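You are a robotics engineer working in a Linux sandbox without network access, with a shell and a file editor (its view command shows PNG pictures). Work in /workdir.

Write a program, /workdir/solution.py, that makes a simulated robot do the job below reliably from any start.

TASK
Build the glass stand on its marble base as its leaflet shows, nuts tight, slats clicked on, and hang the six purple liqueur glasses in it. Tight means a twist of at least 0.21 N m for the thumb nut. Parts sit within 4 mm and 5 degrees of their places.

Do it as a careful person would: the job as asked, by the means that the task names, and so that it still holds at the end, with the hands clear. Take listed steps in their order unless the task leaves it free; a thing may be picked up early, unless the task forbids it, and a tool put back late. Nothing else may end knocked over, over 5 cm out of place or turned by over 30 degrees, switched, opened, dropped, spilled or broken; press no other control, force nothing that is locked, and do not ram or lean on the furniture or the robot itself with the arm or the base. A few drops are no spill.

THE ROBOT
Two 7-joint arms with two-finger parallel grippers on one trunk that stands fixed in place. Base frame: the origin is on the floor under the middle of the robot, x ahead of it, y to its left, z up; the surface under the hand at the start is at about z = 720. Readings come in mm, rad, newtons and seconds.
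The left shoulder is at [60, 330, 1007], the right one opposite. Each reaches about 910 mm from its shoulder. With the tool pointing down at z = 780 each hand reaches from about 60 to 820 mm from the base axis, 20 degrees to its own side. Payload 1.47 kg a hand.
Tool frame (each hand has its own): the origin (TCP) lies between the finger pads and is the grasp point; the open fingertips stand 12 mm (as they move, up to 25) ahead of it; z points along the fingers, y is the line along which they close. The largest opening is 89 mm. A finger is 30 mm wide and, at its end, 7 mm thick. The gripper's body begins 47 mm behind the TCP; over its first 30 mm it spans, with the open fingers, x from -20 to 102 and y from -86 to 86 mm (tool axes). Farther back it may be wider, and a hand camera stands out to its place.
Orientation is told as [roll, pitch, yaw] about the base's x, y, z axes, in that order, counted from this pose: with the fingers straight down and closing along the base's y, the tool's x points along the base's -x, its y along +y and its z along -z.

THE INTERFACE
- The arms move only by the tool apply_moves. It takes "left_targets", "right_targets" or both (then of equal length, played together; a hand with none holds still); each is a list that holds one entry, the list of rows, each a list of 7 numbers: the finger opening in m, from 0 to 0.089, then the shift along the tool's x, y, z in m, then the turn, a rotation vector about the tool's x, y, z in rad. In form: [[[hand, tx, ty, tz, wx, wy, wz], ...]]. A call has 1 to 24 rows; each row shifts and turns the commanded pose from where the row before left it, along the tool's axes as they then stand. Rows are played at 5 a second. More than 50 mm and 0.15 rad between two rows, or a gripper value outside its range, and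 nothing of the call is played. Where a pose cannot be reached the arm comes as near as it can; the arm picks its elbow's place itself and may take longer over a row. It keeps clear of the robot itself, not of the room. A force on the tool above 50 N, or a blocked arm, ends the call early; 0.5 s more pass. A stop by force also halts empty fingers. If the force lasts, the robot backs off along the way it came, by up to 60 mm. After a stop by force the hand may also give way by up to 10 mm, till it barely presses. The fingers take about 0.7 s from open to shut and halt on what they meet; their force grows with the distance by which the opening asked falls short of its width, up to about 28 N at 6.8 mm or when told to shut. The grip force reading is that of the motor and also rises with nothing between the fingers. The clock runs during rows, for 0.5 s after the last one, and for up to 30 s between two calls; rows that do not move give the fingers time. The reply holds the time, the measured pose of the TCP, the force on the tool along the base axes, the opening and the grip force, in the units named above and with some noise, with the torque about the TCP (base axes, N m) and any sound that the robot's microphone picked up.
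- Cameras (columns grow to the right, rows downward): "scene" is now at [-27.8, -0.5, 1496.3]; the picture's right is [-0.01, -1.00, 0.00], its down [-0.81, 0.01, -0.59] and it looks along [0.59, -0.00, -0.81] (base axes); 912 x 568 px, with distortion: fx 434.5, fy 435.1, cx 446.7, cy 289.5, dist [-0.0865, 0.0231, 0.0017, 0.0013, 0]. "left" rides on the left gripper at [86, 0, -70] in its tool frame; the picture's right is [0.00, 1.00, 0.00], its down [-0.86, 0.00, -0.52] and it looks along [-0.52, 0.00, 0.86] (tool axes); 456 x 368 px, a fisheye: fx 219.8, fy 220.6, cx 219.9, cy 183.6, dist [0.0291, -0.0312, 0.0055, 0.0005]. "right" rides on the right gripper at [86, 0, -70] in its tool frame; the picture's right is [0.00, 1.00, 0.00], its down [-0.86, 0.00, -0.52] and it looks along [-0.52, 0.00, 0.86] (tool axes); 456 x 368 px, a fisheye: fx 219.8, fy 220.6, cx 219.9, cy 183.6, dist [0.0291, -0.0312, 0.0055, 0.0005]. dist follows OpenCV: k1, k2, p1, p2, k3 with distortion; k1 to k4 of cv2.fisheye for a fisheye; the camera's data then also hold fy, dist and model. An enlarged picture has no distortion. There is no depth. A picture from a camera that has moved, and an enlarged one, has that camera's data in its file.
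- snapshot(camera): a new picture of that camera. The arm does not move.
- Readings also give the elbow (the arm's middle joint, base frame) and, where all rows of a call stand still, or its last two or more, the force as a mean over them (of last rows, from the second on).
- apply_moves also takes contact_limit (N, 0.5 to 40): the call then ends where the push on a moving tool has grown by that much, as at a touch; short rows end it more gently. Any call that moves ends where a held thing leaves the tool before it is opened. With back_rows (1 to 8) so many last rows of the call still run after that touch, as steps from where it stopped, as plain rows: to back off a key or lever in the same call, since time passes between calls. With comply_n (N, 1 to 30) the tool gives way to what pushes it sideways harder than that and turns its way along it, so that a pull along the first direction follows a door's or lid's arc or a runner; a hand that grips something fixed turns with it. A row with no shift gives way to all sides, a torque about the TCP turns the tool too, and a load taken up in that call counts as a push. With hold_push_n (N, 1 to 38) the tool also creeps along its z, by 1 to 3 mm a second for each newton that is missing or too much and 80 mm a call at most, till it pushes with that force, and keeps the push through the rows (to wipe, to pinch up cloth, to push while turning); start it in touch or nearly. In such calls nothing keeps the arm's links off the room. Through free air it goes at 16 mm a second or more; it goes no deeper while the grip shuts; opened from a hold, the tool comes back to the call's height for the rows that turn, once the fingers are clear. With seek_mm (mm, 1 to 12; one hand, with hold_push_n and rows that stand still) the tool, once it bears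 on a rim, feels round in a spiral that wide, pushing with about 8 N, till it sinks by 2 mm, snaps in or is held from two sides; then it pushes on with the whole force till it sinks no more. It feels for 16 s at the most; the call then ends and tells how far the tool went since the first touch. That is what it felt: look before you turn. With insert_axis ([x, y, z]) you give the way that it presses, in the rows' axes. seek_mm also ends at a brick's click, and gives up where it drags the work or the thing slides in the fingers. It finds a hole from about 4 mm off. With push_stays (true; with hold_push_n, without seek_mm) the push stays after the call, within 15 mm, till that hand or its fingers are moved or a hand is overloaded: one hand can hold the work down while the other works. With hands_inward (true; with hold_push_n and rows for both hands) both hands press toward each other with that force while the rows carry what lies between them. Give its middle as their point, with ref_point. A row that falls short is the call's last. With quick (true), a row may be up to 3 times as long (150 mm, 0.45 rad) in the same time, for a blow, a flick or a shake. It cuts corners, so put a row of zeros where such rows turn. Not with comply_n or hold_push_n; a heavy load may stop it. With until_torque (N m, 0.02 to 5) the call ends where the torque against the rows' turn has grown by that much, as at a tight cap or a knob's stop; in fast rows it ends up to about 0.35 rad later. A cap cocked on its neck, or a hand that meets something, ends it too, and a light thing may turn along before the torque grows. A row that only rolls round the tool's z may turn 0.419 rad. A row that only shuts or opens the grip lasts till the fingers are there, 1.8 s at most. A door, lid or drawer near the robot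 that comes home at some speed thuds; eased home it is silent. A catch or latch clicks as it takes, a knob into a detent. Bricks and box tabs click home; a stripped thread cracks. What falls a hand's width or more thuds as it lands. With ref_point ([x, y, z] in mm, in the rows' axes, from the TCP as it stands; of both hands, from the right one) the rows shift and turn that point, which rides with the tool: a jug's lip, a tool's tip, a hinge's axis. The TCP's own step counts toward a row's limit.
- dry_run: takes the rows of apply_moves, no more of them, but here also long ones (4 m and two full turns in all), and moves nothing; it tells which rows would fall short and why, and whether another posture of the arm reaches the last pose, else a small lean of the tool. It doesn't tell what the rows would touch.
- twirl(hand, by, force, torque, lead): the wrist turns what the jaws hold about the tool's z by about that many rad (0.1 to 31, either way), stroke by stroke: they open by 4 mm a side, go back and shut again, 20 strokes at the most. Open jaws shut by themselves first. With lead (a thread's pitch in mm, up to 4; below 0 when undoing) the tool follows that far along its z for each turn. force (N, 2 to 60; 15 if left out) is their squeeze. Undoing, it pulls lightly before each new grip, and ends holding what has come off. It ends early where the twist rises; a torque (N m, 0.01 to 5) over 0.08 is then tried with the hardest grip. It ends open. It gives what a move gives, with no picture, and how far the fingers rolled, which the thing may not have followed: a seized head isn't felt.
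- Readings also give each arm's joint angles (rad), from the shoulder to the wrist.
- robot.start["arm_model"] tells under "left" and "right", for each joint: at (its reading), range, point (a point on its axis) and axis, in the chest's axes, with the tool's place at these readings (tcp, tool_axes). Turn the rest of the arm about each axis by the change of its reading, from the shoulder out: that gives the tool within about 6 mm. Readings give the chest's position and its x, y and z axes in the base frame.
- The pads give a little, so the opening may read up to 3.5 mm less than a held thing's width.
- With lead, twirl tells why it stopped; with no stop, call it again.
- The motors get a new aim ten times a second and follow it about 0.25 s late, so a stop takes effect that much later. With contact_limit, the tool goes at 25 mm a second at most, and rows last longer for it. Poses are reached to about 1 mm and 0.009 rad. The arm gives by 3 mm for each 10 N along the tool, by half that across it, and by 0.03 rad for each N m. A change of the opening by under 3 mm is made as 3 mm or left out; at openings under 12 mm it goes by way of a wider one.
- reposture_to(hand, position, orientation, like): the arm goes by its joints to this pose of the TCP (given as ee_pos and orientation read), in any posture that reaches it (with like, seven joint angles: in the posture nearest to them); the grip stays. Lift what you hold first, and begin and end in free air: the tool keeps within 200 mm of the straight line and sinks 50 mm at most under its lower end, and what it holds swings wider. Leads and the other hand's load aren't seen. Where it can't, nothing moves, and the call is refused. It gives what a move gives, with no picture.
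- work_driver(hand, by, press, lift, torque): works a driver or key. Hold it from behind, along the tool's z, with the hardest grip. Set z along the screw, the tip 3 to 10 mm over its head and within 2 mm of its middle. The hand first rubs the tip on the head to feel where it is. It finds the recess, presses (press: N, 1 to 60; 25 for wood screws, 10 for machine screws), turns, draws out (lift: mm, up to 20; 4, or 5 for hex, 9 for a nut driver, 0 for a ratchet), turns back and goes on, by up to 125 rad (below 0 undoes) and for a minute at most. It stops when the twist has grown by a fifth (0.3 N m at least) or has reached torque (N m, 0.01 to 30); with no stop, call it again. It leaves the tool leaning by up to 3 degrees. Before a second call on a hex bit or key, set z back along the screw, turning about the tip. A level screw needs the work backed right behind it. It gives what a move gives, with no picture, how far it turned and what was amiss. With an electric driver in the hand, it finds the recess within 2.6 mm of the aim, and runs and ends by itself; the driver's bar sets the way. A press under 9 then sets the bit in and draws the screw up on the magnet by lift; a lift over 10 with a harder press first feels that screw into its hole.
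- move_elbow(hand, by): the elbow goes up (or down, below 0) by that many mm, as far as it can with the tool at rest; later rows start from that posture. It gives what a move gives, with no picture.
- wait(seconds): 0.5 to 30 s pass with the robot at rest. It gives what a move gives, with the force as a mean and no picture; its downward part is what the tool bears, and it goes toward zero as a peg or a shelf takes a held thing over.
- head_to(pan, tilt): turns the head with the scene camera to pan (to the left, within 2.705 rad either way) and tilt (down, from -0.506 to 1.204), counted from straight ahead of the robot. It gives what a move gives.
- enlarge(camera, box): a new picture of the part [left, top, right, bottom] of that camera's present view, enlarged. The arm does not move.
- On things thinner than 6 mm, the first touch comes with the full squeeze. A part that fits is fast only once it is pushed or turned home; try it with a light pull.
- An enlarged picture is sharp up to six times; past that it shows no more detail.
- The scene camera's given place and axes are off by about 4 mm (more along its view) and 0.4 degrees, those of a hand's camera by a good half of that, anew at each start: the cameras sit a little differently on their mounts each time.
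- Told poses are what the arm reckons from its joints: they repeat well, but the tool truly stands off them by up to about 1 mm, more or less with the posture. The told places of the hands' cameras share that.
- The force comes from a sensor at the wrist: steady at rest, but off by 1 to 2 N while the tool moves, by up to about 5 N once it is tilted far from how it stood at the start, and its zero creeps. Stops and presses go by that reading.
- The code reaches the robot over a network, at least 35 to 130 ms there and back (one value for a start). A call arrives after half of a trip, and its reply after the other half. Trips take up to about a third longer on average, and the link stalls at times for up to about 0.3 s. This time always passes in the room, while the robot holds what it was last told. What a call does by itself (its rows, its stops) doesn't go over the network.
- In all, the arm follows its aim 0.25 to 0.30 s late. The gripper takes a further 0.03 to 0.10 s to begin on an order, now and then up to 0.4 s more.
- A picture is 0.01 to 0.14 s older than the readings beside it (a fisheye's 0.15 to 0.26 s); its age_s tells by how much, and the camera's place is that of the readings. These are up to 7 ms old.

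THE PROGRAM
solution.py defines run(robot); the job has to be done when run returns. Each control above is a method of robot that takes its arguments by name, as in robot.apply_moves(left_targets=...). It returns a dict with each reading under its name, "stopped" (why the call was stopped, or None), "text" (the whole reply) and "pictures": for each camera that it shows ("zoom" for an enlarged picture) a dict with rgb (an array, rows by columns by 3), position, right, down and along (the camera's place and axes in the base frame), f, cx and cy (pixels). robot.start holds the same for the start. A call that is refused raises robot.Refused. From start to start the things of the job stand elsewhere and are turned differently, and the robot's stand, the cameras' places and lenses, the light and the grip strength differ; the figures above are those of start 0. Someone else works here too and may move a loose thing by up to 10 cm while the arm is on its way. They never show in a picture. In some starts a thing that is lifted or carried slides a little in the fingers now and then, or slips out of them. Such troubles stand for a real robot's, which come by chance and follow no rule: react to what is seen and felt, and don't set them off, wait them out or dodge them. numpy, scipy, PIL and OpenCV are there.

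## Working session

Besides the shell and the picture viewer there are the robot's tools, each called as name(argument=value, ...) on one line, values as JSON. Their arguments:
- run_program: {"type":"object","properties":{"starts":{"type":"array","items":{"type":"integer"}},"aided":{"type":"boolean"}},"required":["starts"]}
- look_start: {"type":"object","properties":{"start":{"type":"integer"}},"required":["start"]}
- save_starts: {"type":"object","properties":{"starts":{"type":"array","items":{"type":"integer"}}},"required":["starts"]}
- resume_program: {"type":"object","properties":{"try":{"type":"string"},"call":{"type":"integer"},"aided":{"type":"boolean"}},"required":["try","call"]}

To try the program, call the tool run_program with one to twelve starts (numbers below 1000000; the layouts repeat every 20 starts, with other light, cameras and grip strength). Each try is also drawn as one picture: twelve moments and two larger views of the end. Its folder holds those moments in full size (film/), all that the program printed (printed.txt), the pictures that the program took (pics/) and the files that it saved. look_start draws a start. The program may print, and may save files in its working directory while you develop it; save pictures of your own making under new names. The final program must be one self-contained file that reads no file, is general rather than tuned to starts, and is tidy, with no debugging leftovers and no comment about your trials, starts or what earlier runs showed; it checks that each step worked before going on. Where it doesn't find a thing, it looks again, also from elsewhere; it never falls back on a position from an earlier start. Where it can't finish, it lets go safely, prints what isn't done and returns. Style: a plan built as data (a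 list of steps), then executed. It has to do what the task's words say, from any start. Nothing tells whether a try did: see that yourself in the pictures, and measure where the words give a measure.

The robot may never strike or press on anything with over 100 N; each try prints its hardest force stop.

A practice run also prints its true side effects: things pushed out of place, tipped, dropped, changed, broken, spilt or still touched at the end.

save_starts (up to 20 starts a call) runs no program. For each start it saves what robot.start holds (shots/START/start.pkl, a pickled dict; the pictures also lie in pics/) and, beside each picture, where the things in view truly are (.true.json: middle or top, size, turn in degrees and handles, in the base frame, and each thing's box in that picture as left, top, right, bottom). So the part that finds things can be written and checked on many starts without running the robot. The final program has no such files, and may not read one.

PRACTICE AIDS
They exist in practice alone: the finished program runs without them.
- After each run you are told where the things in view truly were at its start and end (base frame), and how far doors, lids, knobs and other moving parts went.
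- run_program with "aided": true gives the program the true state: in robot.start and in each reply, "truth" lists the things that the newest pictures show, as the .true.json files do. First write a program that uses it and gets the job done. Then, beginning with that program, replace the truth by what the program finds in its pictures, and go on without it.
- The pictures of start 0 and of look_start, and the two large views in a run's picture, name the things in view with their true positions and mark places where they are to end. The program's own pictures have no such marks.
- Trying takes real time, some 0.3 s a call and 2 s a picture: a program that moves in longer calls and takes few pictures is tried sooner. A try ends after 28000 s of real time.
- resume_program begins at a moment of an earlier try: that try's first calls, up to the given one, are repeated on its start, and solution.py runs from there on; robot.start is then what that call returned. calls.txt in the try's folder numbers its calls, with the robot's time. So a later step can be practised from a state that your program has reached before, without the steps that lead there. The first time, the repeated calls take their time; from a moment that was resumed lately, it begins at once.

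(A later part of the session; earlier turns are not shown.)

```bash
cd /workdir; cat src/c_arm.py
```

```text
# ----------------------------------------------------------------------------------------------- arms

DOWN = np.diag([-1.0, 1.0, -1.0, 1.0])
REACH = 640.0


def tilt_of(tool):
    """The rotation vector that leans a tool from straight down to where it points."""
    axis = np.cross([0, 0, -1], tool[:3, 2])
    return axis / (np.linalg.norm(axis) + 1e-12) * np.arccos(np.clip(-tool[2, 2], -1, 1))


def tool_at(position, yaw, tilt=(0, 0, 0)):
    return pose_of(turn(tilt) @ (frame(yaw=yaw) @ DOWN)[:3, :3], position)


class Arm:
    """One arm with its gripper and its camera."""

    def __init__(self, robot, name):
        self.robot, self.name, self.side = robot, name, 1 if name == "left" else -1
        self.read(robot.start)
        chest = pose_of(np.transpose(robot.start["chest axes"]), robot.start["chest position"])
        self.shoulder = carry(chest, (60, 330 * self.side, 0))
        self.rest = tool_at((330, 480 * self.side, 1030), 1.3 * self.side)
        self.camera = Camera(robot, name)
        self.mount = inverse(self.pose) @ camera_pose(self.camera.lens)
        self.opening = min(89.0, self.width)

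    def read(self, reply):
        axes = Rotation.from_euler("xyz", reply[self.name + "_orientation"]).as_matrix()
        self.pose = pose_of(axes, reply[self.name + "_ee_pos"]) @ DOWN
        self.force, self.torque = (np.array(reply[self.name + key]) for key in ("_ft_force", "_wrist_torque"))
        self.width, self.joints = reply[self.name + "_grip_width"], reply[self.name + "_joint angles"]
        self.stopped, self.text = reply.get("stopped"), reply.get("text", "")

    def stretch(self, tool):
        """How far the wrist is from the shoulder with the tool at this pose."""
        x, y, z = carry(inverse(tool), self.shoulder)
        return np.hypot(np.hypot(x, y) - 76, z + 247)

    def azimuth(self, position):
        return np.arctan2(position[1] - self.shoulder[1], position[0] - self.shoulder[0])

    def wrist(self, tool):
        """The wrist's roll from its end stop, from 0 to a full turn."""
        yaw = heading(nudged(tool, np.r_[0, 0, 0, -tilt_of(tool)]))
        return self.side * (yaw - self.azimuth(tool[:3, 3])) % (2 * np.pi)

    def reaches(self, tool):
        clear_of_trunk = carry(tool, (0, 0, -247))[0] > 170
        return clear_of_trunk and self.stretch(tool) < REACH and 0.3 < self.wrist(tool) < 5.9

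    def leaned(self, tool):
        """The pose, leaning outwards as much as it takes to be within reach."""
        outwards = self.azimuth(tool[:3, 3])
        step = 0.01 * np.array([0, 0, 0, np.sin(outwards), -np.cos(outwards), 0])
        for _ in range(100):
            if self.stretch(tool) < REACH:
                break
            tool = nudged(tool, step)
        return tool

    def line(self, start, goal, step=45.0):
        """Poses along the straight way to the goal, rolling the wrist the way that its stops allow."""
        wrists = np.array([self.wrist(start), self.wrist(goal)])
        if angle_between(start, goal) < 0.3 and abs(wrists[1] - wrists[0]) > np.pi:
            wrists[1] = wrists[0] + wrap(wrists[1] - wrists[0])
        elif start is self.pose:
            wrists[0] = self.joints[6] + np.pi + wrap(wrists[0] - self.joints[6] - np.pi)
        ends = np.array([np.r_[tool[:3, 3], tilt_of(tool), wrist] for tool, wrist in zip((start, goal), wrists)])
        count = max(1, int(np.ceil(np.linalg.norm(ends[1, :3] - ends[0, :3]) / step)))
        while True:
            poses = [tool_at(row[:3], self.azimuth(row) + self.side * row[6], row[3:6])
                     for row in np.linspace(ends[0], ends[1], count + 1)]
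            poses = [start] + [self.leaned(pose) for pose in poses[1:-1]] + [goal]
            if count > 90 or max(map(angle_between, poses, poses[1:])) < 0.145:
                return poses[1:]
            count += 1 + count // 8

    def rows(self, poses):
        steps = [inverse(before) @ after for before, after in zip([self.pose] + poses, poses)]
        return [[self.opening / 1000, *(step[:3, 3] / 1000).tolist(),
                 *Rotation.from_matrix(step[:3, :3]).as_rotvec().tolist()] for step in steps]

    def follow(self, poses, **options):
        """Plays the poses; False if the robot ended the move early."""
        rows = self.rows(poses)
        for first in range(0, len(rows), 24):
            self.read(self.robot.apply_moves(**{self.name + "_targets": [rows[first:first + 24]]}, **options))
            if self.stopped:
                return False
        return True

    def go(self, goal, step=45.0, **options):
        return self.follow(self.line(self.pose, goal, step), **options)

    def stay(self, rows=3, **options):
        return self.follow([self.pose] * rows, **options)

    def settle(self, goal, tolerance=0.45):
        """Goes to a pose near by, and corrects what the arm misses it by."""
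        for _ in range(4):
            if distance(self.pose, goal) < tolerance and angle_between(self.pose, goal) < tolerance / 100:
                break
            self.follow(self.line(self.pose, goal, 15) + [goal])
        if distance(self.pose, goal) > 2.5 or angle_between(self.pose, goal) > 0.05:
            raise Trouble("the arm falls short of its aim")

    def roll(self, angle, step, lead=0.0, **options):
        """Rolls the tool about its own axis, clockwise as seen from above, advancing by `lead` in each turn."""
        angles = np.linspace(0, angle, int(abs(angle) / step) + 2)[1:]
        return self.follow([self.pose @ frame(z=lead * part / (2 * np.pi), yaw=part) for part in angles], **options)

    def grip(self, opening):
        self.opening = float(np.clip(opening, 0, 89))
        self.stay(1)

    def unwind(self):
        """Takes the posture with the elbow straight over the arm, the tool staying where it is."""
        like = [-self.side * self.azimuth(self.pose[:3, 3]), 0, 0, self.joints[3], 0, *self.joints[5:]]
        angles = Rotation.from_matrix((self.pose @ DOWN)[:3, :3]).as_euler("xyz")
        self.read(self.robot.reposture_to(hand=self.name, position=self.pose[:3, 3].tolist(),
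                                          orientation=angles.tolist(), like=[float(joint) for joint in like]))

    def calibrate(self):
        """Corrects the camera's told place by where it sees the open fingers, against changing backgrounds."""
        fingers, views = finger_shape(), []
        self.grip(89)
        for _ in range(4):
            views.append(self.look(carry(self.pose, fingers.points * (1.5, 1.2, 1.5))))
            views[-1].told, views[-1].blockers = inverse(self.pose) @ views[-1].told, []
            self.camera.correction = np.eye(4)
            for search in (5, 1.5):
                result = fit(fingers, np.eye(4), views[-2:], [0] * 6, search, camera_freedom=(3, 3, 5, 0, 0, 0.003))
            if len(views) > 1 and result.quality > 0.75:
                return
            self.roll(self.side * np.sign(self.wrist(self.pose) - np.pi) * 0.6, 0.2)
        self.camera.correction = np.eye(4)
        raise Trouble(f"the {self.name} camera does not make out its fingers")

    def look(self, points):
        """An enlarged view of the points from where the hand is, once it has come to rest."""
        self.stay(1)
        hand = [box_solid(self.pose, low - 1.5, high + 1.5) for low, high in hand_boxes(self.width)[4:]]
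        hand.append(box_solid(self.pose, (-32, -54, -250), (32, 54, -49)))
        return self.camera.enlarge(self.pose @ self.mount, points, hand)
```

```bash
cd /workdir; cat src/d_bench.py
```

```text
# ------------------------------------------------------------------------------------------ the bench

FOUNDATION = Part(BASE, frame())
CELL = 5.0
GRID = np.stack(np.meshgrid(np.arange(150, 1000, CELL), np.arange(-700, 700, CELL), TABLE, indexing="ij"), -1)[:, :, 0]
PLAY = 9.0             # the fingers open by this much more than a part is wide
LEAST_ROOM = 3.0       # between the hand and anything that it is not to touch
LEAFLET_SLOPE = 0.5    # the leaflets behind the work lean back by at least this much for each mm of height


def cells(points):
    index = np.round((np.asarray(points)[..., :2] - GRID[0, 0, :2]) / CELL).astype(int)
    return tuple(np.moveaxis(np.clip(index, 0, np.array(GRID.shape[:2]) - 1), -1, 0))


def footprint(points):
    """The cells of the table that lie under the points' convex hull."""
    hull = cv2.convexHull(np.transpose(cells(points))[:, ::-1].astype(np.int32))
    return cv2.fillConvexPoly(np.zeros(GRID.shape[:2], np.uint8), hull, 1) > 0


def distance_to(mask):
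    return ndimage.distance_transform_edt(~mask) * CELL


def around(position, radius, low=TABLE, high=TABLE):
    return at_heights(circle(2 * radius) + position[:2], low, high)


@dataclass(eq=False)
class Grasp:
    """One way to hold a part, with the room that it leaves and the loose part that is nearest to the hand."""
    arm: Arm
    part: Part
    tool: np.ndarray
    hold: np.ndarray       # the part's pose in the tool frame
    width: float
    play: float
    doubt: float
    room: float
    nearest: Part

    @property
    def cost(self):
        blocked = 0 if self.room >= LEAST_ROOM else 20 if self.nearest else 60
        tight = 3 * ramp(self.room, 15, LEAST_ROOM) + 0.3 * (PLAY - self.play)
        return blocked + tight + self.doubt + 4 * lean(self.tool) + strain(self.arm, self.tool)


def strain(arm, tool):
    """How ill a pose suits an arm: best is near by, with the camera on the robot's side."""
    return arm.stretch(tool) / 300 + 0.25 * abs(arm.wrist(tool) - 0.8)


def building_grip(kind):
    """The tool's pose in the frame of a part that it holds for building."""
    width, tips = kind.grips[0]
    return tips @ frame(z=fingertip(width)) @ DOWN


def alike(part):
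    """The poses in which the part would look just the same."""
    return [part.pose @ frame(yaw=yaw) for yaw in np.arange(0, 2 * np.pi - 0.01, part.kind.period)]


def same(part, other):
    """Whether two finds can only be one part."""
    return (part.kind.upright is other.kind.upright
            and (apart(part.pose, other.pose) < 22 or gap(part.cloud, other.solids()) < -3))


class Bench:
    """What is known of the table: the stand as far as it is built, the loose parts and where the top is bare."""

    def __init__(self):
        self.stand = None
        self.built = [FOUNDATION]
        self.loose, self.mistaken = [], []
        self.dropped = set()   # the kinds of which a part may have fallen over
        self.bumps = []        # tool poses on the way to which the hand touched something
        self.bare, self.depth = np.zeros(GRID.shape[:2], bool), 0.0

    def standing(self, but=()):
        return [part.within(self.stand) for part in self.built if part not in but]

    def locate(self, view, guesses=(), rough=False):
        """Takes the stand's pose from the view, if it shows near one of the guesses or where it was."""
        shape, freedom = joined(self.built), (4, 4, 4 * rough, 0.005 * rough, 0.005 * rough, 0.03)
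        result = climb(shape, [*guesses] + [self.stand] * (self.stand is not None), [view], freedom, 4)
        if result.quality < 0.5:
            return False
        before = 0.0 if self.stand is None else heading(self.stand)
        self.stand = frame(*result.pose[:2, 3], TABLE, before + wrap(heading(result.pose) - before, np.pi))
        return True

    def update(self, view, middle, radius):
        """Brings the loose parts and the bare top up to date with what the view shows."""
        view, stand = view.past(self.standing()), self.standing()
        wanted = [kind for kind in KINDS if sum(part.kind is kind for part in self.built) < kind.count]
        wanted += [kind for kind in FALLEN if kind.upright in self.dropped.intersection(wanted)]
        found = [part for kind in wanted for part in find(view, kind, middle, radius)]
        found += [part for kind in wanted if kind.upright in self.dropped
                  for part in find(view, kind, self.stand[:3, 3], 140, TABLE + SLAB_TOP)]
        seen = distinct(filter(self.credible, found))
        kept = [part for part in self.loose
                if part.kind in wanted and not any(same(part, new) for new in seen) and not gone(view, part)]
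        self.loose = seen + kept
        under = distance_to(np.any([footprint(part.cloud) for part in stand[:1] + self.loose], axis=0)) < 15
        self.bare = ndimage.binary_closing(self.bare | under | view.bare_top(GRID, under), np.ones((3, 3)))
        self.depth = max(self.depth, stand[0].cloud[:, 0].max() + 10)

    def reject(self, part):
        self.loose.remove(part)
        self.mistaken.append(part)

    def credible(self, part):
        """Whether a find can be a loose part; a fallen one has to lie by bare table and clear of other things."""
        slab = self.standing()[0]
        if sum(other.kind is part.kind and apart(other.pose, part.pose) < 15 for other in self.mistaken) > 1:
            return False
        if part.lowest > TABLE + SLAB_TOP / 2 and not footprint(slab.cloud)[cells(part.pose[:3, 3])]:
            return False
        if not part.kind.righted:
            return gap(part.cloud, slab.solids()) > -2
        others = [slab] + [other for other in self.loose if other.kind.upright is not part.kind.upright]
        return (distance_to(self.bare)[cells(part.pose[:3, 3])] < part.kind.radius + 15
                and all(gap(part.cloud, other.solids()) > -7 for other in others))

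    def room_meter(self, but=(), wary=True):
        """A function that tells how far the hand keeps from all else, and which loose part is nearest.

        The leaflets are known only by where the bare top ends; if wary, they are taken to be wider than that.
        """
        parts = [(part, part.cloud, part.solids()) for part in self.standing() + self.loose if part not in but]
        backs = ndimage.grey_closing(np.where(self.bare, GRID[..., 0], self.depth).max(0), 15) + CELL
        backs = ndimage.minimum_filter(backs, 13) if wary else backs + 10

        def room(tool, opening):
            if any(distance(tool, bump) < 15 and angle_between(tool, bump) < 0.3 for bump in self.bumps):
                return 0.0, None
            boxes, corners = hand_boxes(opening), carry(tool, hand_corners(opening))
            may_skim = hand_corners(opening)[:, 2] > 0
            heights = corners[:, 2] - TABLE
            gaps = [((backs[cells(corners)[1]] + LEAFLET_SLOPE * heights - corners[:, 0]).min(), None),
                    ((heights * np.where(may_skim, 8, 1)).min(), None)]
            for part, cloud, solids in parts:
                if apart(part.pose, tool) < part.kind.radius + 160:
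                    local = carry(inverse(tool), cloud)[:, None]
                    outside = np.maximum(np.maximum(boxes[:, 0] - local, local - boxes[:, 1]), 0)
                    least = min(np.sqrt((outside ** 2).sum(2).min()), gap(corners, solids))
                    gaps.append((least, part if part in self.loose else None))
            fixed = min(least for least, part in gaps if part is None)
            return (fixed, None) if fixed < LEAST_ROOM else min(gaps, key=lambda entry: entry[0])

        return room

    def doubt(self, tool, opening):
        """A cost for a hand that comes low over table that has not been seen bare."""
        corners = carry(tool, hand_corners(opening))
        return (4 * ramp(corners[:, 2] - TABLE, 130, 15) * ~self.bare[cells(corners)]).max()

    def grasps(self, part, arms, to_build, wary=True):
        """The ways in which these arms can take the part, best first: to build with it, or just to move it."""
        room, found = self.room_meter([part], wary), []
        grips = part.kind.grips if to_build else [*part.kind.grips, *part.kind.spare_grips]
        pitches = [0] if to_build else np.linspace(-0.6, 0.6, 9)
        for (width, tips), pitch, pose in product(grips, pitches, alike(part)):
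            tip = pose @ tips @ frame(z=15 * abs(np.sin(pitch))) @ DOWN @ pitched(pitch)
            tool = tip @ frame(z=-fingertip(width))
            able = [arm for arm in arms if arm.reaches(tool) and arm.reaches(shifted(tool, z=30))]
            for play in (PLAY, PLAY - 4) if able else ():
                space = room(tool, width + play)
                doubt = self.doubt(tool, width + play) if part.kind.righted else 0.0
                found += [Grasp(arm, part, tool, inverse(tool) @ pose, width, play, doubt, *space) for arm in able]
                if space[0] > 2 * LEAST_ROOM:
                    break
        if wary and not to_build and not any(grasp.room >= LEAST_ROOM or grasp.nearest for grasp in found):
            return self.grasps(part, arms, to_build, False)
        return sorted(found, key=lambda grasp: grasp.cost)

    def free_places(self, kind, near, keep_off):
        """Poses at which a part could be put down, out of the way of the work; roomy and near ones first."""
        lanes = carry(self.stand, at_heights(rectangle(190, 250), 0))
        taken = ~self.bare | keep_off | footprint(self.standing()[0].cloud) | footprint(lanes)
        for part in self.loose:
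            taken |= footprint(part.cloud)
        space = distance_to(taken)
        spots = GRID[::2, ::2][space[::2, ::2] > 15]
        spots = spots[np.argsort(np.linalg.norm(spots[:, :2] - near[:2], axis=1))]
        yaws = np.arange(0, kind.period, np.pi / 6) if kind.period > 2 else [0]
        for margin, position, yaw in product((30, 18, 8), spots, yaws):
            pose = frame(*position, yaw)
            if space[cells(position)] > margin + 10 and space[cells(carry(pose, kind.shape.cloud))].min() > margin:
                yield Part(kind, pose)
```

```bash
cd /workdir; sed -n 1,330p src/e_job.py
```

```text
# -------------------------------------------------------------------------------------------- the job

CRUISE = 905.0         # the hand and its load travel above this height
ATTEMPTS = 5
TWIST_AIM, TWIST_LEAST = 0.32, 0.26      # N m on a nut; the lesser will do where the fingers slip round it
FIRM_HOLD = (0.5, 0.5, 0.5, 0.005, 0.005, 0.005)
SLIDING_HOLD = (0.6, 0.3, 3.0, 0.005, 0.05, 0.005)


@dataclass(eq=False)
class Step:
    """One step of the plan. Offsets are from the part's place, in the stand's axes."""
    name: str
    action: object
    part: Part = None        # in its place in the stand's frame
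    guides: tuple = ()       # the built parts by which that place is measured; a second group refines it
    hover: tuple = ()        # the offset at which the part waits while the place is measured
    way: tuple = ()          # the offsets by which it then goes in, before it is lowered
    touch: float = 0.0       # how far above its place it comes to bear
    pushes: tuple = ()       # the forces, in N, with which it is pressed home, in turn till it clicks
    glances: tuple = ()      # further places to measure from, as offsets of the hand along its own axes
    play: float = PLAY       # how far the fingers open to let go


class Job:
    """Carries out the steps with one arm at a time, while the other one rests."""

    def __init__(self, robot):
        self.robot, self.bench = robot, Bench()
        self.arms = [Arm(robot, "left"), Arm(robot, "right")]
        self.arm, self.scene = self.arms[0], Camera(robot, "scene")
        self.held, self.held_width = None, 0.0
        self.chances = 0       # how often the held part may yet be tried in its place

    def perform(self, step):
        for attempt in range(ATTEMPTS):
            try:
                if attempt:
                    self.survey()
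                return step.action(self, step)
            except (Trouble, self.robot.Refused) as trouble:
                print(f"Trying to {step.name}: {trouble}.")
        raise Trouble(f"could not {step.name}")

    # Moving

    def load(self, tool=None):
        """What is in the fingers, with the tool at this pose or where it is."""
        return [self.held.within(self.arm.pose if tool is None else tool)] if self.held else []

    def check_grip(self):
        if self.held and abs(self.arm.width - self.held_width) > 4:
            kind, self.held = self.held.kind, None
            self.bench.dropped.add(kind.upright)
            self.arm.grip(self.held_width + PLAY)
            raise Trouble(f"the {kind.name} slipped out of the fingers")

    def move(self, goal, step=45.0, **options):
        """True if the hand got there, False if it was stopped."""
        arrived = self.arm.go(goal, step, **options)
        self.check_grip()
        return arrived

    def feel_to(self, goal, limit=5.0):
        """Goes slowly where nothing should be in the way."""
        if not self.move(goal, 15, contact_limit=limit):
            self.bench.bumps.append(goal)
            raise Trouble("something is in the way")

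    def aloft(self, tool, floor=CRUISE):
        """The pose, raised till the hand and its load are above the floor, and leaning as the reach demands."""
        for _ in range(4):
            clouds = [carry(tool, hand_corners(36))] + [part.cloud for part in self.load(tool)]
            lowest = min(points[:, 2].min() for points in clouds)
            tool = self.arm.leaned(shifted(tool, z=max(0.0, floor - lowest)))
        return tool

    def rise(self):
        goal = self.aloft(self.arm.pose)
        if goal[2, 3] > self.arm.pose[2, 3] + 4 and not self.move(goal, 20):
            raise Trouble("the hand caught on something as it rose")

    def fly(self, goal):
        """Takes the hand up and over the goal."""
        self.rise()
        goal = self.aloft(goal)
        self.move(goal)
        if abs(self.arm.joints[2]) > 1.2:
            self.unwind(goal)
        for _ in range(2):
            if distance(self.arm.pose, goal) > 5:
                self.move(goal)
        if distance(self.arm.pose, goal) > 15:
            raise Trouble("the arm did not get there")

    def unwind(self, goal):
        """Winds a turned shoulder back; that takes least room where the upper arm stands about upright."""
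        way = goal[:2, 3] - self.arm.shoulder[:2]
        length = np.linalg.norm(way)
        self.move(self.aloft(shifted(goal, *way * (np.clip(length, 400, 520) / length - 1)), CRUISE + 90))
        try:
            self.arm.unwind()
        except self.robot.Refused:
            print("The arm keeps its posture.")

    def park(self):
        if apart(self.arm.pose, self.arm.rest) > 20:
            self.fly(self.arm.rest)

    def use(self, arm):
        if arm is not self.arm:
            self.park()
            self.arm = arm

    # Looking

    def scene_view(self, xs, ys):
        return self.scene.enlarge(camera_pose(self.scene.lens), at_heights(lattice(xs, ys), TABLE, TABLE + 110))

    def survey(self):
        """Finds the stand and the loose parts anew with the scene camera, then the stand from close by."""
        self.park()
        bench, whole = self.bench, self.scene_view((250, 850), (-380, 480))
        seen = bench.locate(whole, spot(whole, BASE, (520, 50), 280)[:3], True)
        rough = frame(500, 30, TABLE) if bench.stand is None else bench.stand
        views = [whole] + [self.scene_view(rough[0, 3] + np.array((-260, 300)), rough[1, 3] + np.array(ys))
                           for ys in ((-440, 0), (0, 400))]
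        above = carry(rough, (-POST_X / 2, 0, 220 if seen else 330))
        self.fly(tool_at(above, self.arm.azimuth(above) + 0.7 * self.arm.side))
        view = self.arm.look(around(rough[:3, 3], 190 if seen else 320)).past(self.load())
        if not bench.locate(view, spot(view, BASE, rough[:3, 3], 60 if seen else 200)[:3], True):
            raise Trouble("the marble base is not to be seen")
        if seen:
            self.scene.correction = inverse(whole.told) @ bench.stand @ inverse(rough) @ whole.pose
        for view in views:
            bench.update(view, bench.stand[:3, 3], 440)

    def look_round(self, position, radius=150.0):
        view = self.arm.look(around(position, radius, TABLE, TABLE + 60))
        self.bench.update(view.past(self.load()), position, radius)

    def search(self, kind):
        """Looks over the whole bench with the hand cameras till a loose part of this kind turns up."""
        x, y = self.bench.stand[:2, 3]
        self.bench.dropped.add(kind)
        for side, ahead in product((190, -230, 0, 340, -380), (-140, 120)):
            position = np.array([max(x + ahead, 280), y + side, TABLE + 220])
            self.use(self.arms[int(position[1] < 0)])
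            self.arm.grip(89)
            self.fly(tool_at(position, self.arm.azimuth(position) + 0.7 * self.arm.side))
            self.look_round(position, 190)
            if any(part.kind.upright is kind for part in self.bench.loose):
                return
        self.bench.mistaken.clear()
        raise Trouble(f"no loose {kind.name} is to be seen")

    def check_hold(self, view):
        """Measures how the part sits in the fingers, also after it has slid."""
        self.check_grip()
        (part,), tool, view = self.load(), self.arm.pose, view.past(self.bench.standing())
        shape, axes, pads = part.kind.shape, tool[:3, :3], carry(inverse(self.held.pose), (0, 0, 15))
        sliding = np.add(SLIDING_HOLD, (0, 0, 0, 0.035 * (part.kind is GLASS), 0, 0))

        def slides(pose, steps=np.r_[np.diag(sliding)[2:5], -np.diag(sliding)[2:5]]):
            return [nudged(pose, np.r_[axes @ step[:3], axes @ step[3:]], pads) for step in steps]

        best = firm = fit(shape, part.pose, [view], FIRM_HOLD, 2, axes, pads)
        guesses = [part.pose]
        if firm.quality < max(0.75, 0.92 * self.held.quality):
            steps = product([0], [0], (0, 4, 8, 12), [0], np.linspace(-0.2, 0.2, 9), [0])
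            guesses = slides(part.pose, np.array(list(steps)))
        slid = climb(shape, guesses, [view], sliding, 3, axes, pads, beside=slides)
        if slid.quality > firm.quality + 0.05:
            best = slid
        if best.quality < 0.8 * part.kind.sure:
            raise Trouble(f"the {part.kind.name} does not sit in the fingers as it should")
        self.held = Part(part.kind, inverse(tool) @ best.pose, best.quality)

    def measure(self, part, lifts=(0,)):
        """Where a part is that should be in its place, or one of these heights above it."""
        kind, placed = part.kind, part.within(self.bench.stand)
        view = self.arm.look(placed.cloud).past(self.bench.standing([part]), 0)
        poses = variants(NUT, placed.pose) if kind is NUT else [placed.pose]
        guesses = [shifted(pose, z=lift) for pose, lift in product(poses, lifts)]
        return best_fit(kind.shape, guesses, [view], (2, 2, 1.5, 0.02, 0.02, 0.1 * (kind is not GLASS)), 4)

    def check_place(self, part):
        """Looks whether a dropped part lies in or on this one's place; if so, it counts as loose."""
        above = carry(self.bench.stand @ part.pose, (0, 0, part.kind.height + 55))
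        self.use(min(self.arms, key=lambda arm: arm.stretch(tool_at(above, 0))))
        self.fly(tool_at(above, self.arm.azimuth(above) + 0.7 * self.arm.side))
        self.arm.grip(89)
        seen = self.measure(part, range(0, 22, 3))
        found = Part(part.kind, seen.pose, seen.quality)
        if found.quality > part.kind.sure + 0.1:
            self.bench.loose = [other for other in self.bench.loose if not same(other, found)] + [found]

    # Picking up and putting down

    def take(self, part, arms, to_build):
        """Picks the part up, or else changes what is known or what is in the way. True if it is held now."""
        grasps = self.bench.grasps(part, arms, to_build)
        if grasps:
            self.use(grasps[0].arm)
            self.fly(grasps[0].tool)
            self.look_round(part.pose[:3, 3])
            if part.kind.upright in self.bench.dropped:
                self.look_round(part.pose[:3, 3], part.kind.radius + 25)
            again = [new for new in self.bench.loose if new.kind is part.kind and same(new, part)]
            if not again:
                return False
            part = again[0]
            grasps = self.bench.grasps(part, [self.arm], to_build)
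        if grasps and grasps[0].room >= LEAST_ROOM:
            return self.grasp(grasps[0])
        if grasps and grasps[0].nearest:
            self.set_aside(grasps[0].nearest, distance_to(footprint(part.cloud)) < 110)
        elif to_build:
            self.set_aside(part, distance_to(footprint(part.cloud)) < 40, arms)
        else:
            if part.kind.righted:
                self.bench.reject(part)
            raise Trouble(f"the {part.kind.name} lies where no hand can take it")
        return False

    def grasp(self, grasp):
        arm, part, kind, hold = self.arm, grasp.part, grasp.part.kind, grasp.hold
        back = frame(z=carry(hold, kind.shape.cloud)[:, 2].min() - fingertip(grasp.width) - 15)
        self.fly(grasp.tool @ back)
        arm.grip(grasp.width + grasp.play)
        self.feel_to(arm.leaned(grasp.tool @ back))
        view = arm.look(part.cloud).past(self.bench.standing() + [new for new in self.bench.loose if new is not part])
        seen = outline(view, kind, part.pose)
        if seen.quality < 0.7 * kind.sure or apart(seen.pose, part.pose) > 8:
            self.bench.reject(part)
            self.rise()
            self.look_round(part.pose[:3, 3])
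            return False
        self.bench.loose.remove(part)
        room = self.bench.room_meter()
        tool = min((pose @ inverse(hold) for pose in alike(Part(kind, seen.pose))),
                   key=lambda tool: angle_between(tool, grasp.tool) + ramp(room(tool, arm.opening)[0], 6, 0))
        arm.settle(arm.leaned(tool @ back), 0.8)
        self.feel_to(tool)
        arm.settle(tool, 0.6)
        arm.grip(grasp.width - PLAY)
        self.held, self.held_width = Part(kind, inverse(arm.pose) @ tool @ hold), grasp.width
        self.chances = 0
        self.check_grip()
        self.move(shifted(arm.pose, z=30), 10)
        self.check_hold(arm.look(self.load()[0].cloud))
        return True

    def release(self, play=PLAY):
        self.held = None
        self.arm.grip(self.held_width + play)

    def set_aside(self, part, keep_off, arms=()):
        """Moves a loose part to a free place; with `arms`, to one where one of these can take it for building."""
        if self.take(part, self.arms, False):
            self.put_down(keep_off, arms)

    def put_down(self, keep_off=False, arms=()):
        arm, kind = self.arm, self.held.kind
        for _ in range(3):
            part, tool = self.free_place(keep_off, arms or [arm])
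            self.fly(tool)
            self.look_round(part.pose[:3, 3])
            if all(gap(part.cloud, other.solids()) > 5 for other in self.bench.loose):
                break
        else:
            raise Trouble(f"there is no free place for the {kind.name}")
        margin = 30
        try:
            self.check_hold(arm.look(self.load()[0].cloud))
            margin = 10
        except Trouble:
            if not self.held:
                raise
        tool = part.pose @ inverse(self.held.pose)
        self.feel_to(shifted(tool, z=margin))
        if self.move(shifted(tool, z=-12), 2, contact_limit=2.5):
            raise Trouble(f"the {kind.name} found nothing to stand on")
        self.release()
        self.bench.loose.append(part)
        self.move(arm.leaned(arm.pose @ frame(z=-45)), 10)

    def free_place(self, keep_off, arms):
        """A free place for the held part and the tool's pose there."""
        kind, room = self.held.kind, self.bench.room_meter()
        for part in self.bench.free_places(kind, self.arm.pose[:3, 3], keep_off):
            if all(arm.stretch(part.pose @ building_grip(kind)) > REACH - 40 for arm in arms):
                continue
            tools = [pose @ inverse(self.held.pose) for pose in alike(part)]
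            for tool in sorted(filter(self.arm.reaches, tools), key=lambda tool: strain(self.arm, tool)):
                if room(shifted(tool, z=6), self.held_width + PLAY)[0] > 12:
                    if not kind.righted or any(grasp.room > 8 for grasp in self.bench.grasps(part, arms, True)):
                        return Part(kind, tool @ self.held.pose), tool
        raise Trouble(f"there is no free place for the {kind.name}")

    # The steps

    def calibrate(self, step):
        for arm in self.arms:
            arm.calibrate()

    def prepare(self, step):
        for self.arm in self.arms:
            self.park()
        self.survey()

    def builders(self, step, stand):
        """The arms that reach the step's place, and the way to it, with the stand at this pose."""
        tools = [stand @ shifted(step.part.pose, *offset) @ building_grip(step.part.kind)
                 for offset in (step.hover, *step.way)]
        return [arm for arm in self.arms if max(map(arm.stretch, tools)) < REACH]

    def bring_near(self, step):
        """If the arm on a part's side cannot reach that part's place, pulls the base nearer by its socket."""
        bench = self.bench
        sides = {kind: self.arms[int(sum(part.pose[1, 3] - bench.stand[1, 3] for part in bench.loose
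                                         if part.kind is kind) < 0)] for kind in KINDS}

        def handy(stand):
            return all(sides[step.part.kind] in self.builders(step, stand) for step in PLAN if step.way)

        for _ in range(8 if len(bench.built) < 3 else 0):
            if handy(bench.stand):
                return
```

```bash
cd /workdir; sed -n 331,640p src/e_job.py; cat dev/drop3.py; cat dev/ed.py; cat dev/none.py
```

```text
            slab, edge, options = bench.standing()[0].cloud, distance_to(~ndimage.binary_fill_holes(bench.bare)), []
            for length, angle in product(range(10, 170, 5), np.linspace(-0.5, 0.5, 9)):
                way = (bench.stand @ frame(yaw=angle))[:3, 0] * -1
                shift = way * (length + 10)
                if handy(shifted(bench.stand, *(way * length))) and edge[cells(slab + shift)].min() > 5:
                    swept = distance_to(footprint(np.r_[slab, slab + shift]))
                    gaps = [(swept[cells(part.cloud)].min(), part) for part in bench.loose]
                    cost = length + sum(60 * (space < 12) + 15 * ramp(space, 25, 10) for space, _ in gaps)
                    cost += (swept[~bench.bare] < 5).sum()
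                    options.append((cost, shift, swept, [part for space, part in gaps if space < 12]))
            if not options:
                break
            _, shift, swept, blockers = min(options, key=lambda option: option[0])
            if blockers:
                self.set_aside(blockers[0], swept < 60)
            else:
                self.drag(shift)
        if not all(self.builders(step, bench.stand) for step in PLAN if step.way):
            raise Trouble("the base is still too far away")

    def drag(self, shift):
        bench, room = self.bench, self.bench.room_meter()
        socket = Part(POST, bench.stand @ frame(-POST_X, 0, SLAB_TOP + 4 + fingertip(32)))
        options = [(arm, pose @ DOWN) for arm, pose in product(self.arms, alike(socket)) if arm.reaches(pose @ DOWN)]
        arm, tool = min(options, key=lambda option: strain(*option) - 0.5 * min(
            room(shifted(option[1], *(share * shift + [0, 0, 30])), 44)[0] for share in (0, 0.5, 1)).clip(None, 20))
        self.use(arm)
        self.fly(tool)
        arm.grip(44)
        before = bench.stand
        if not bench.locate(arm.look(around(tool[:3, 3], 150))) or apart(before, bench.stand) > 4:
            raise Trouble("the base is not where it was")
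        self.feel_to(bench.stand @ inverse(before) @ tool)
        arm.grip(22)
        if abs(arm.width - 32) < 3:
            self.move(shifted(arm.pose, *shift), 4)
        arm.grip(44)
        guess = frame(*(arm.pose[:3, 3] - tool[:3, 3]) * [1, 1, 0]) @ bench.stand
        self.rise()
        if not bench.locate(arm.look(around(guess[:3, 3], 170)), [guess]):
            raise Trouble("the base did not follow")

    def fetch(self, step):
        """Picks up a part for the step, first righting it, and clearing its way and whatever hems it in."""
        bench, kind = self.bench, step.part.kind
        if kind in bench.dropped:
            self.check_place(step.part)
        for _ in range(12):
            arms = self.builders(step, bench.stand)
            if not arms:
                self.bring_near(step)
                continue
            parts = [part for part in bench.loose if part.kind.upright is kind]
            if not parts:
                self.search(kind)
                continue
            lane = [solid for offset in (step.hover, (0, 0, 0))
                    for solid in kind.shape.solids_at(bench.stand @ shifted(step.part.pose, *offset))]
            blockers = [part for part in bench.loose if gap(part.cloud, lane) < 8]

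            def cost(part):
                grasps = bench.grasps(part, arms, True)
                sideways = abs(carry(inverse(bench.stand), part.pose[:3, 3])[1])
                doubt = ramp(part.quality / part.kind.sure, 1.3, 1)
                return ((grasps[0].cost if grasps else 60) + sideways / 15 + 20 * doubt + 15 * (part.kind is not kind)
                        - 100 * (part in blockers))

            part = min(parts, key=cost)
            blockers = [other for other in blockers if other is not part]
            if blockers:
                self.set_aside(blockers[0], False)
            elif part.kind.righted:
                if self.take(part, self.arms, True):
                    self.held = part.kind.righted.within(self.held.pose)
                    self.put_down(False, arms)
            elif self.take(part, arms, True):
                self.chances = 2
                return
        raise Trouble(f"no {kind.name} could be picked up")

    def mount(self, step):
        """Fetches a part, measures its place, puts it there and makes sure that it stays."""
        bench, kind = self.bench, step.part.kind
        if self.held and not self.chances:
            self.put_down()
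        if not self.held:
            self.fetch(step)
        self.chances -= 1
        arm = self.arm

        def awkward(pose):
            hand = pose @ inverse(self.held.pose)
            askew = 20 * abs(hand[0, 1]) * (kind is GLASS)
            return askew + 50 * (not arm.reaches(bench.stand @ hand)) + strain(arm, bench.stand @ hand)

        turned = min(alike(step.part), key=awkward)

        def tool(offset=(0, 0, 0)):
            return bench.stand @ shifted(turned, *offset) @ inverse(self.held.pose)

        self.fly(tool(step.hover))
        self.check_hold(arm.look(self.load()[0].cloud))
        view = arm.look(around(tool()[:3, 3], 90, TABLE, CRUISE - 20))
        if not bench.locate(view.past(self.load())):
            raise Trouble("the stand is not where it was")
        self.feel_to(arm.leaned(tool(step.hover)), 3)
        self.aim(step, tool(step.hover))
        self.seat(step, tool)
        bench.built.append(step.part)
        self.let_go(step)
        if kind is GLASS:
            self.centre_glass(step)
        if kind is not NUT and not self.in_place(step.part):
            bench.built.remove(step.part)
            bench.dropped.add(kind)
            raise Trouble(f"the {kind.name} is not in its place")

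    def let_go(self, step):
        self.release(step.play)
        self.move(self.arm.leaned(shifted(self.arm.pose, z=45)), 10)

    def centre_glass(self, step):
        """If the glass has settled beside its place, takes it by the foot again and slides it there."""
        seen, place = self.measure(step.part), self.bench.stand @ step.part.pose
        miss = seen.pose[:2, 3] - place[:2, 3]
        if seen.quality > GLASS.sure and 2.2 < np.linalg.norm(miss) < 12:
            foot = carry(seen.pose, (0, 0, GLASS_HEIGHT + fingertip(36)))
            tool = tool_at(foot, heading(self.arm.pose))
            self.arm.settle(shifted(tool, z=8))
            self.move(shifted(tool, z=-7), 1, contact_limit=2)
            self.arm.grip(self.held_width - PLAY)
            self.move(shifted(self.arm.pose, *-miss, 2), 2, contact_limit=4)
            self.let_go(step)

    def aim(self, step, hover):
        """Measures the step's guides and the held part with the same camera, so that its errors cancel."""
        bench, arm, views = self.bench, self.arm, []
        marks, place = carry(bench.stand, joined(step.guides[0]).cloud), step.part.within(bench.stand)
        marks = marks[np.linalg.norm(marks - place.pose[:3, 3] * [1, 1, 0] - [0, 0, marks[:, 2].max()], axis=1)
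                      < place.kind.radius + 35]
        for offset in step.glances:
            self.move(self.aloft(hover @ frame(*offset), self.load(hover)[0].cloud[:, 2].min()), 20)
            views.append(arm.look(marks).past(self.load()))
        if views:
            self.move(hover, 20)
        view = arm.look(np.r_[marks, self.load()[0].cloud])
        self.check_hold(view)
        views = views or [view.past(self.load())]
        for guides, search in zip(step.guides, (5, 1.5)):
            others = [part for part in bench.standing(guides) if guides[0].kind is not STUD]
            clear = [view.past(others, 0.5) for view in views]
            turning = 0.0 if place.kind is NUT else 0.01
            result = fit(joined(guides), bench.stand, clear, (search, search, 0.4, 0, 0, turning), search)
            if result.quality > 0.4:
                bench.stand = frame(*result.pose[:2, 3], TABLE, heading(result.pose))
            elif guides is step.guides[0]:
                raise Trouble("its place is not to be made out")

    def seat(self, step, tool):
        """Takes the held part along the way and lowers it home; where it does not go, backs out again."""
        arm, way, heard = self.arm, [tool(offset) for offset in step.way], ""

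        def height():
            return arm.pose[2, 3] - tool()[2, 3] - step.touch

        def stuck():
            self.check_grip()
            if 2.5 < height() < 9:
                self.check_hold(arm.look(self.load()[0].cloud))
            return height() > 2.5 and "snap" not in heard

        arm.settle(way[0])
        arrived = all(self.move(pose, 5, contact_limit=3) for pose in way[1:])
        if arrived:
            arm.settle(way[-1])
            self.move(tool((0, 0, -3)), 3, contact_limit=4)
            heard += arm.text
            if step.pushes and stuck():
                arm.stay(8, hold_push_n=step.pushes[0], seek_mm=3)
                heard += arm.text
        if not arrived or stuck():
            for pose in way[::-1] if arrived else way[:1]:
                self.move(pose, 5)
            raise Trouble("it does not go in")
        for force in step.pushes:
            if "snap" not in heard:
                arm.stay(6, hold_push_n=force)
                heard += arm.text
        if step.part.kind is SLAT and "snap" not in heard and self.move(way[-1], 2, contact_limit=3):
            raise Trouble("it has not clicked on")

    def in_place(self, part):
        seen, place = self.measure(part), self.bench.stand @ part.pose
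        top = (0, 0, part.kind.height)
        return (seen.quality > 0.8 * part.kind.sure and lean(seen.pose) < 0.07
                and np.linalg.norm(carry(seen.pose, top) - carry(place, top)) < 3.5)

    def tighten(self, step):
        """Spins the nut down its stud, stroke by stroke, and then turns it on till the wrist feels the twist."""
        nut = self.bench.stand @ step.part.pose
        centre = nut[:3, 3] + [0, 0, 9 + fingertip(28)]
        if self.arm.stretch(tool_at(centre, 0)) > REACH:
            self.use(min(self.arms, key=lambda arm: arm.stretch(tool_at(centre, 0))))
        arm = self.arm
        if apart(arm.pose, nut) > 15:
            self.fly(tool_at(centre, arm.azimuth(centre) + arm.side))
        arm.grip(35)
        self.feel_to(tool_at(centre, heading(arm.pose)))

        def stroke_left():
            return arm.wrist(arm.pose) - 0.4 if arm.side > 0 else 5.8 - arm.wrist(arm.pose)

        def new_grip():
            arm.grip(35)
            arm.roll(stroke_left() - 5.4, 0.4)
            arm.settle(tool_at(centre, heading(arm.pose)), 0.8)
            unloaded = arm.torque[2]
            arm.grip(28 - PLAY)
            if abs(arm.width - 28.4) > 2:
                raise Trouble("the nut is not between the fingers")
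            return unloaded

        most, feeling = 0.0, 0
        try:
            unloaded = new_grip()
            for _ in range(120):
                if stroke_left() < 0.2:
                    unloaded = new_grip()
                if feeling:
                    arm.roll(0.04, 0.05, THREAD_PITCH)
                    twist = arm.torque[2] - unloaded
                    most, feeling = max(most, twist), feeling - (twist < 0.08)
                    if most > TWIST_AIM or most > max(TWIST_LEAST, twist + 0.1):
                        break
                elif not arm.roll(stroke_left(), 0.2, THREAD_PITCH, until_torque=0.12):
                    feeling = 15
        finally:
            arm.grip(35)
            self.move(arm.leaned(shifted(arm.pose, z=35)), 10)
        if most < TWIST_LEAST or not self.in_place(step.part):
            raise Trouble("the nut has not come down tight")

    def inspect(self, step):
        """Looks once more at every glass, and hangs up again any that has gone."""
        for step in PLAN:
            if step.way and step.part.kind is GLASS:
                self.fly(tool_at((self.bench.stand @ step.part.pose)[:3, 3], heading(self.arm.pose)))
                if step.part in self.bench.built and not self.in_place(step.part):
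                    self.bench.built.remove(step.part)
                if step.part not in self.bench.built:
                    self.perform(step)

    def finish(self, step=None):
        """Puts down what is still held and takes the hands clear of the work."""
        if self.held:
            self.put_down()
        self.park()


# ------------------------------------------------------------------------------------------- the plan

def make_plan():
    beam = Part(BEAM, frame(z=POST_TOP))
    posts = {end: Part(POST, frame(x, 0, SLAB_TOP)) for end, x in (("far", POST_X), ("near", -POST_X))}
    slats = [Part(SLAT, frame(x, 0, BEAM_TOP)) for x in TENON_X]
    steps = [Step("check the hand cameras", Job.calibrate), Step("find the kit", Job.prepare),
             Step("bring the base within reach", Job.bring_near)]
    for end, post in posts.items():
        steps.append(Step(f"stand the {end} post in its socket", Job.mount, post, [[FOUNDATION]],
                          hover=(0, 0, 45), way=[(0, 0, 24)], pushes=(12,)))
    steps.append(Step("lay the beam on the studs", Job.mount, beam, [list(posts.values())], hover=(0, 0, 45),
                      way=[(0, 0, 35)], pushes=(10,), glances=[(-90, 45, 0), (30, 45, 0)]))
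    for end, post in posts.items():
        nut = Part(NUT, shifted(post.pose, z=BEAM_TOP - SLAB_TOP))
        steps.append(Step(f"set the {end} nut on its stud", Job.mount, nut, [[beam], [Part(STUD, post.pose)]],
                          hover=(0, 0, 32), way=[(0, 0, 17)], touch=7.6, pushes=(4,)))
        steps.append(Step(f"tighten the {end} nut", Job.tighten, nut))
    for number, slat in enumerate(slats, 1):
        steps.append(Step(f"click on slat {number}", Job.mount, slat, [[beam]],
                          hover=(0, 0, 26), way=[(0, 0, 18)], touch=1.3, pushes=(12, 20, 29, 38)))
    for (name, side), (number, x) in product((("right", -1), ("left", 1)), enumerate(GLASS_X)):
        entry = (0, 46 * side, 12)
        steps.append(Step(f"hang glass {number + 1} on the {name}", Job.mount,
                          Part(GLASS, frame(x, GLASS_Y * side, GLASS_Z)), [slats[number:number + 2]],
                          hover=entry, way=[entry, (0, 0, 12)], touch=7.5, play=4.5))
    return steps + [Step("check the glasses", Job.inspect), Step("take the hands clear", Job.finish)]


PLAN = make_plan()


def run(robot):
    job = Job(robot)
    for index, step in enumerate(PLAN):
        try:
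            job.perform(step)
        except Trouble:
            print("Not done: " + "; ".join(step.name for step in PLAN[index:-1]) + ".")
            try:
                job.finish()
            except (Trouble, robot.Refused) as trouble:
                print(f"While stopping: {trouble}.")
            return
    print("The stand is built and the six glasses hang in it.")
# drops each part once at a random point of its carry; the job's own code has to recover
UNTIL=14
_J=[None]; _PLANNED=[]; _DONE=set(); _RNG=[None]
PHASES=(('rise','fly','hover'),(.5,.35,.15))
_fetch=Job.fetch
def _f(job,step):
    _J[0]=job; _fetch(job,step)
    if _RNG[0] is None: _RNG[0]=np.random.default_rng(int(job.robot.start['pictures']['scene']['rgb'].sum()))
    if step.name not in _DONE and step.part.kind is not GLASS:
        _DONE.add(step.name); ph=_RNG[0].choice(PHASES[0],p=PHASES[1])
        _PLANNED[:]=[ph,_RNG[0].uniform(.4 if ph=='rise' else 0,1)]
Job.fetch=_f
_follow=Arm.follow
def _fo(arm,poses,**o):
    job=_J[0]
    if _PLANNED and job.held and arm is job.arm:
        names=[f.name for f in _tb.extract_stack()]
        phase='rise' if 'rise' in names else 'fly' if 'fly' in names else 'hover' if 'aim' in names else None
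        if phase==_PLANNED[0] and 'fetch' not in names:
            k=int(len(poses)*_PLANNED[1]); rows=arm.rows((poses+poses[-1:])[:k+2]); _PLANNED.clear()
            for r in rows[k:]: r[0]=(job.held_width+3)/1000
            if len(rows)>24: arm.read(arm.robot.apply_moves(**{arm.name+'_targets':[rows[:-12]]})); rows=rows[-12:]
            arm.read(arm.robot.apply_moves(**{arm.name+'_targets':[rows]}))
            p=job.load()[0].pose
            print('DROP',job.held.kind.name,phase,'at',p[:3,3].round(),'stand',carry(inverse(job.bench.stand),p[:3,3]).round())
            _follow(arm,[arm.pose]); return False
    return _follow(arm,poses,**o)
Arm.follow=_fo
_wrap(Job,'check_place',lambda s,a,r,pre:print('   CHECK PLACE',[P(p.pose) for p in s.bench.loose if p.pose[2,3]>TABLE+15]))
_run2=run
def run(robot):
    try: _run2(robot)
    except Trouble as e: print('FAILED',e)
class Ed:
    def __init__(s,p): s.p='/workdir/src/'+p; s.s=open(s.p).read()
    def rep(s,a,b):
        assert s.s.count(a)==1,(s.s.count(a),a); s.s=s.s.replace(a,b); s.save(); return s
    def between(s,a,b,new):
        i=s.s.index(a); j=s.s.index(b,i+1) if b else len(s.s); s.s=s.s[:i]+new+s.s[j:]; s.save(); return s
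    def save(s): open(s.p,'w').write(s.s)
A,B,C,D,E=[Ed(f) for f in ('a_geometry.py','b_vision.py','c_arm.py','d_bench.py','e_job.py')]
```

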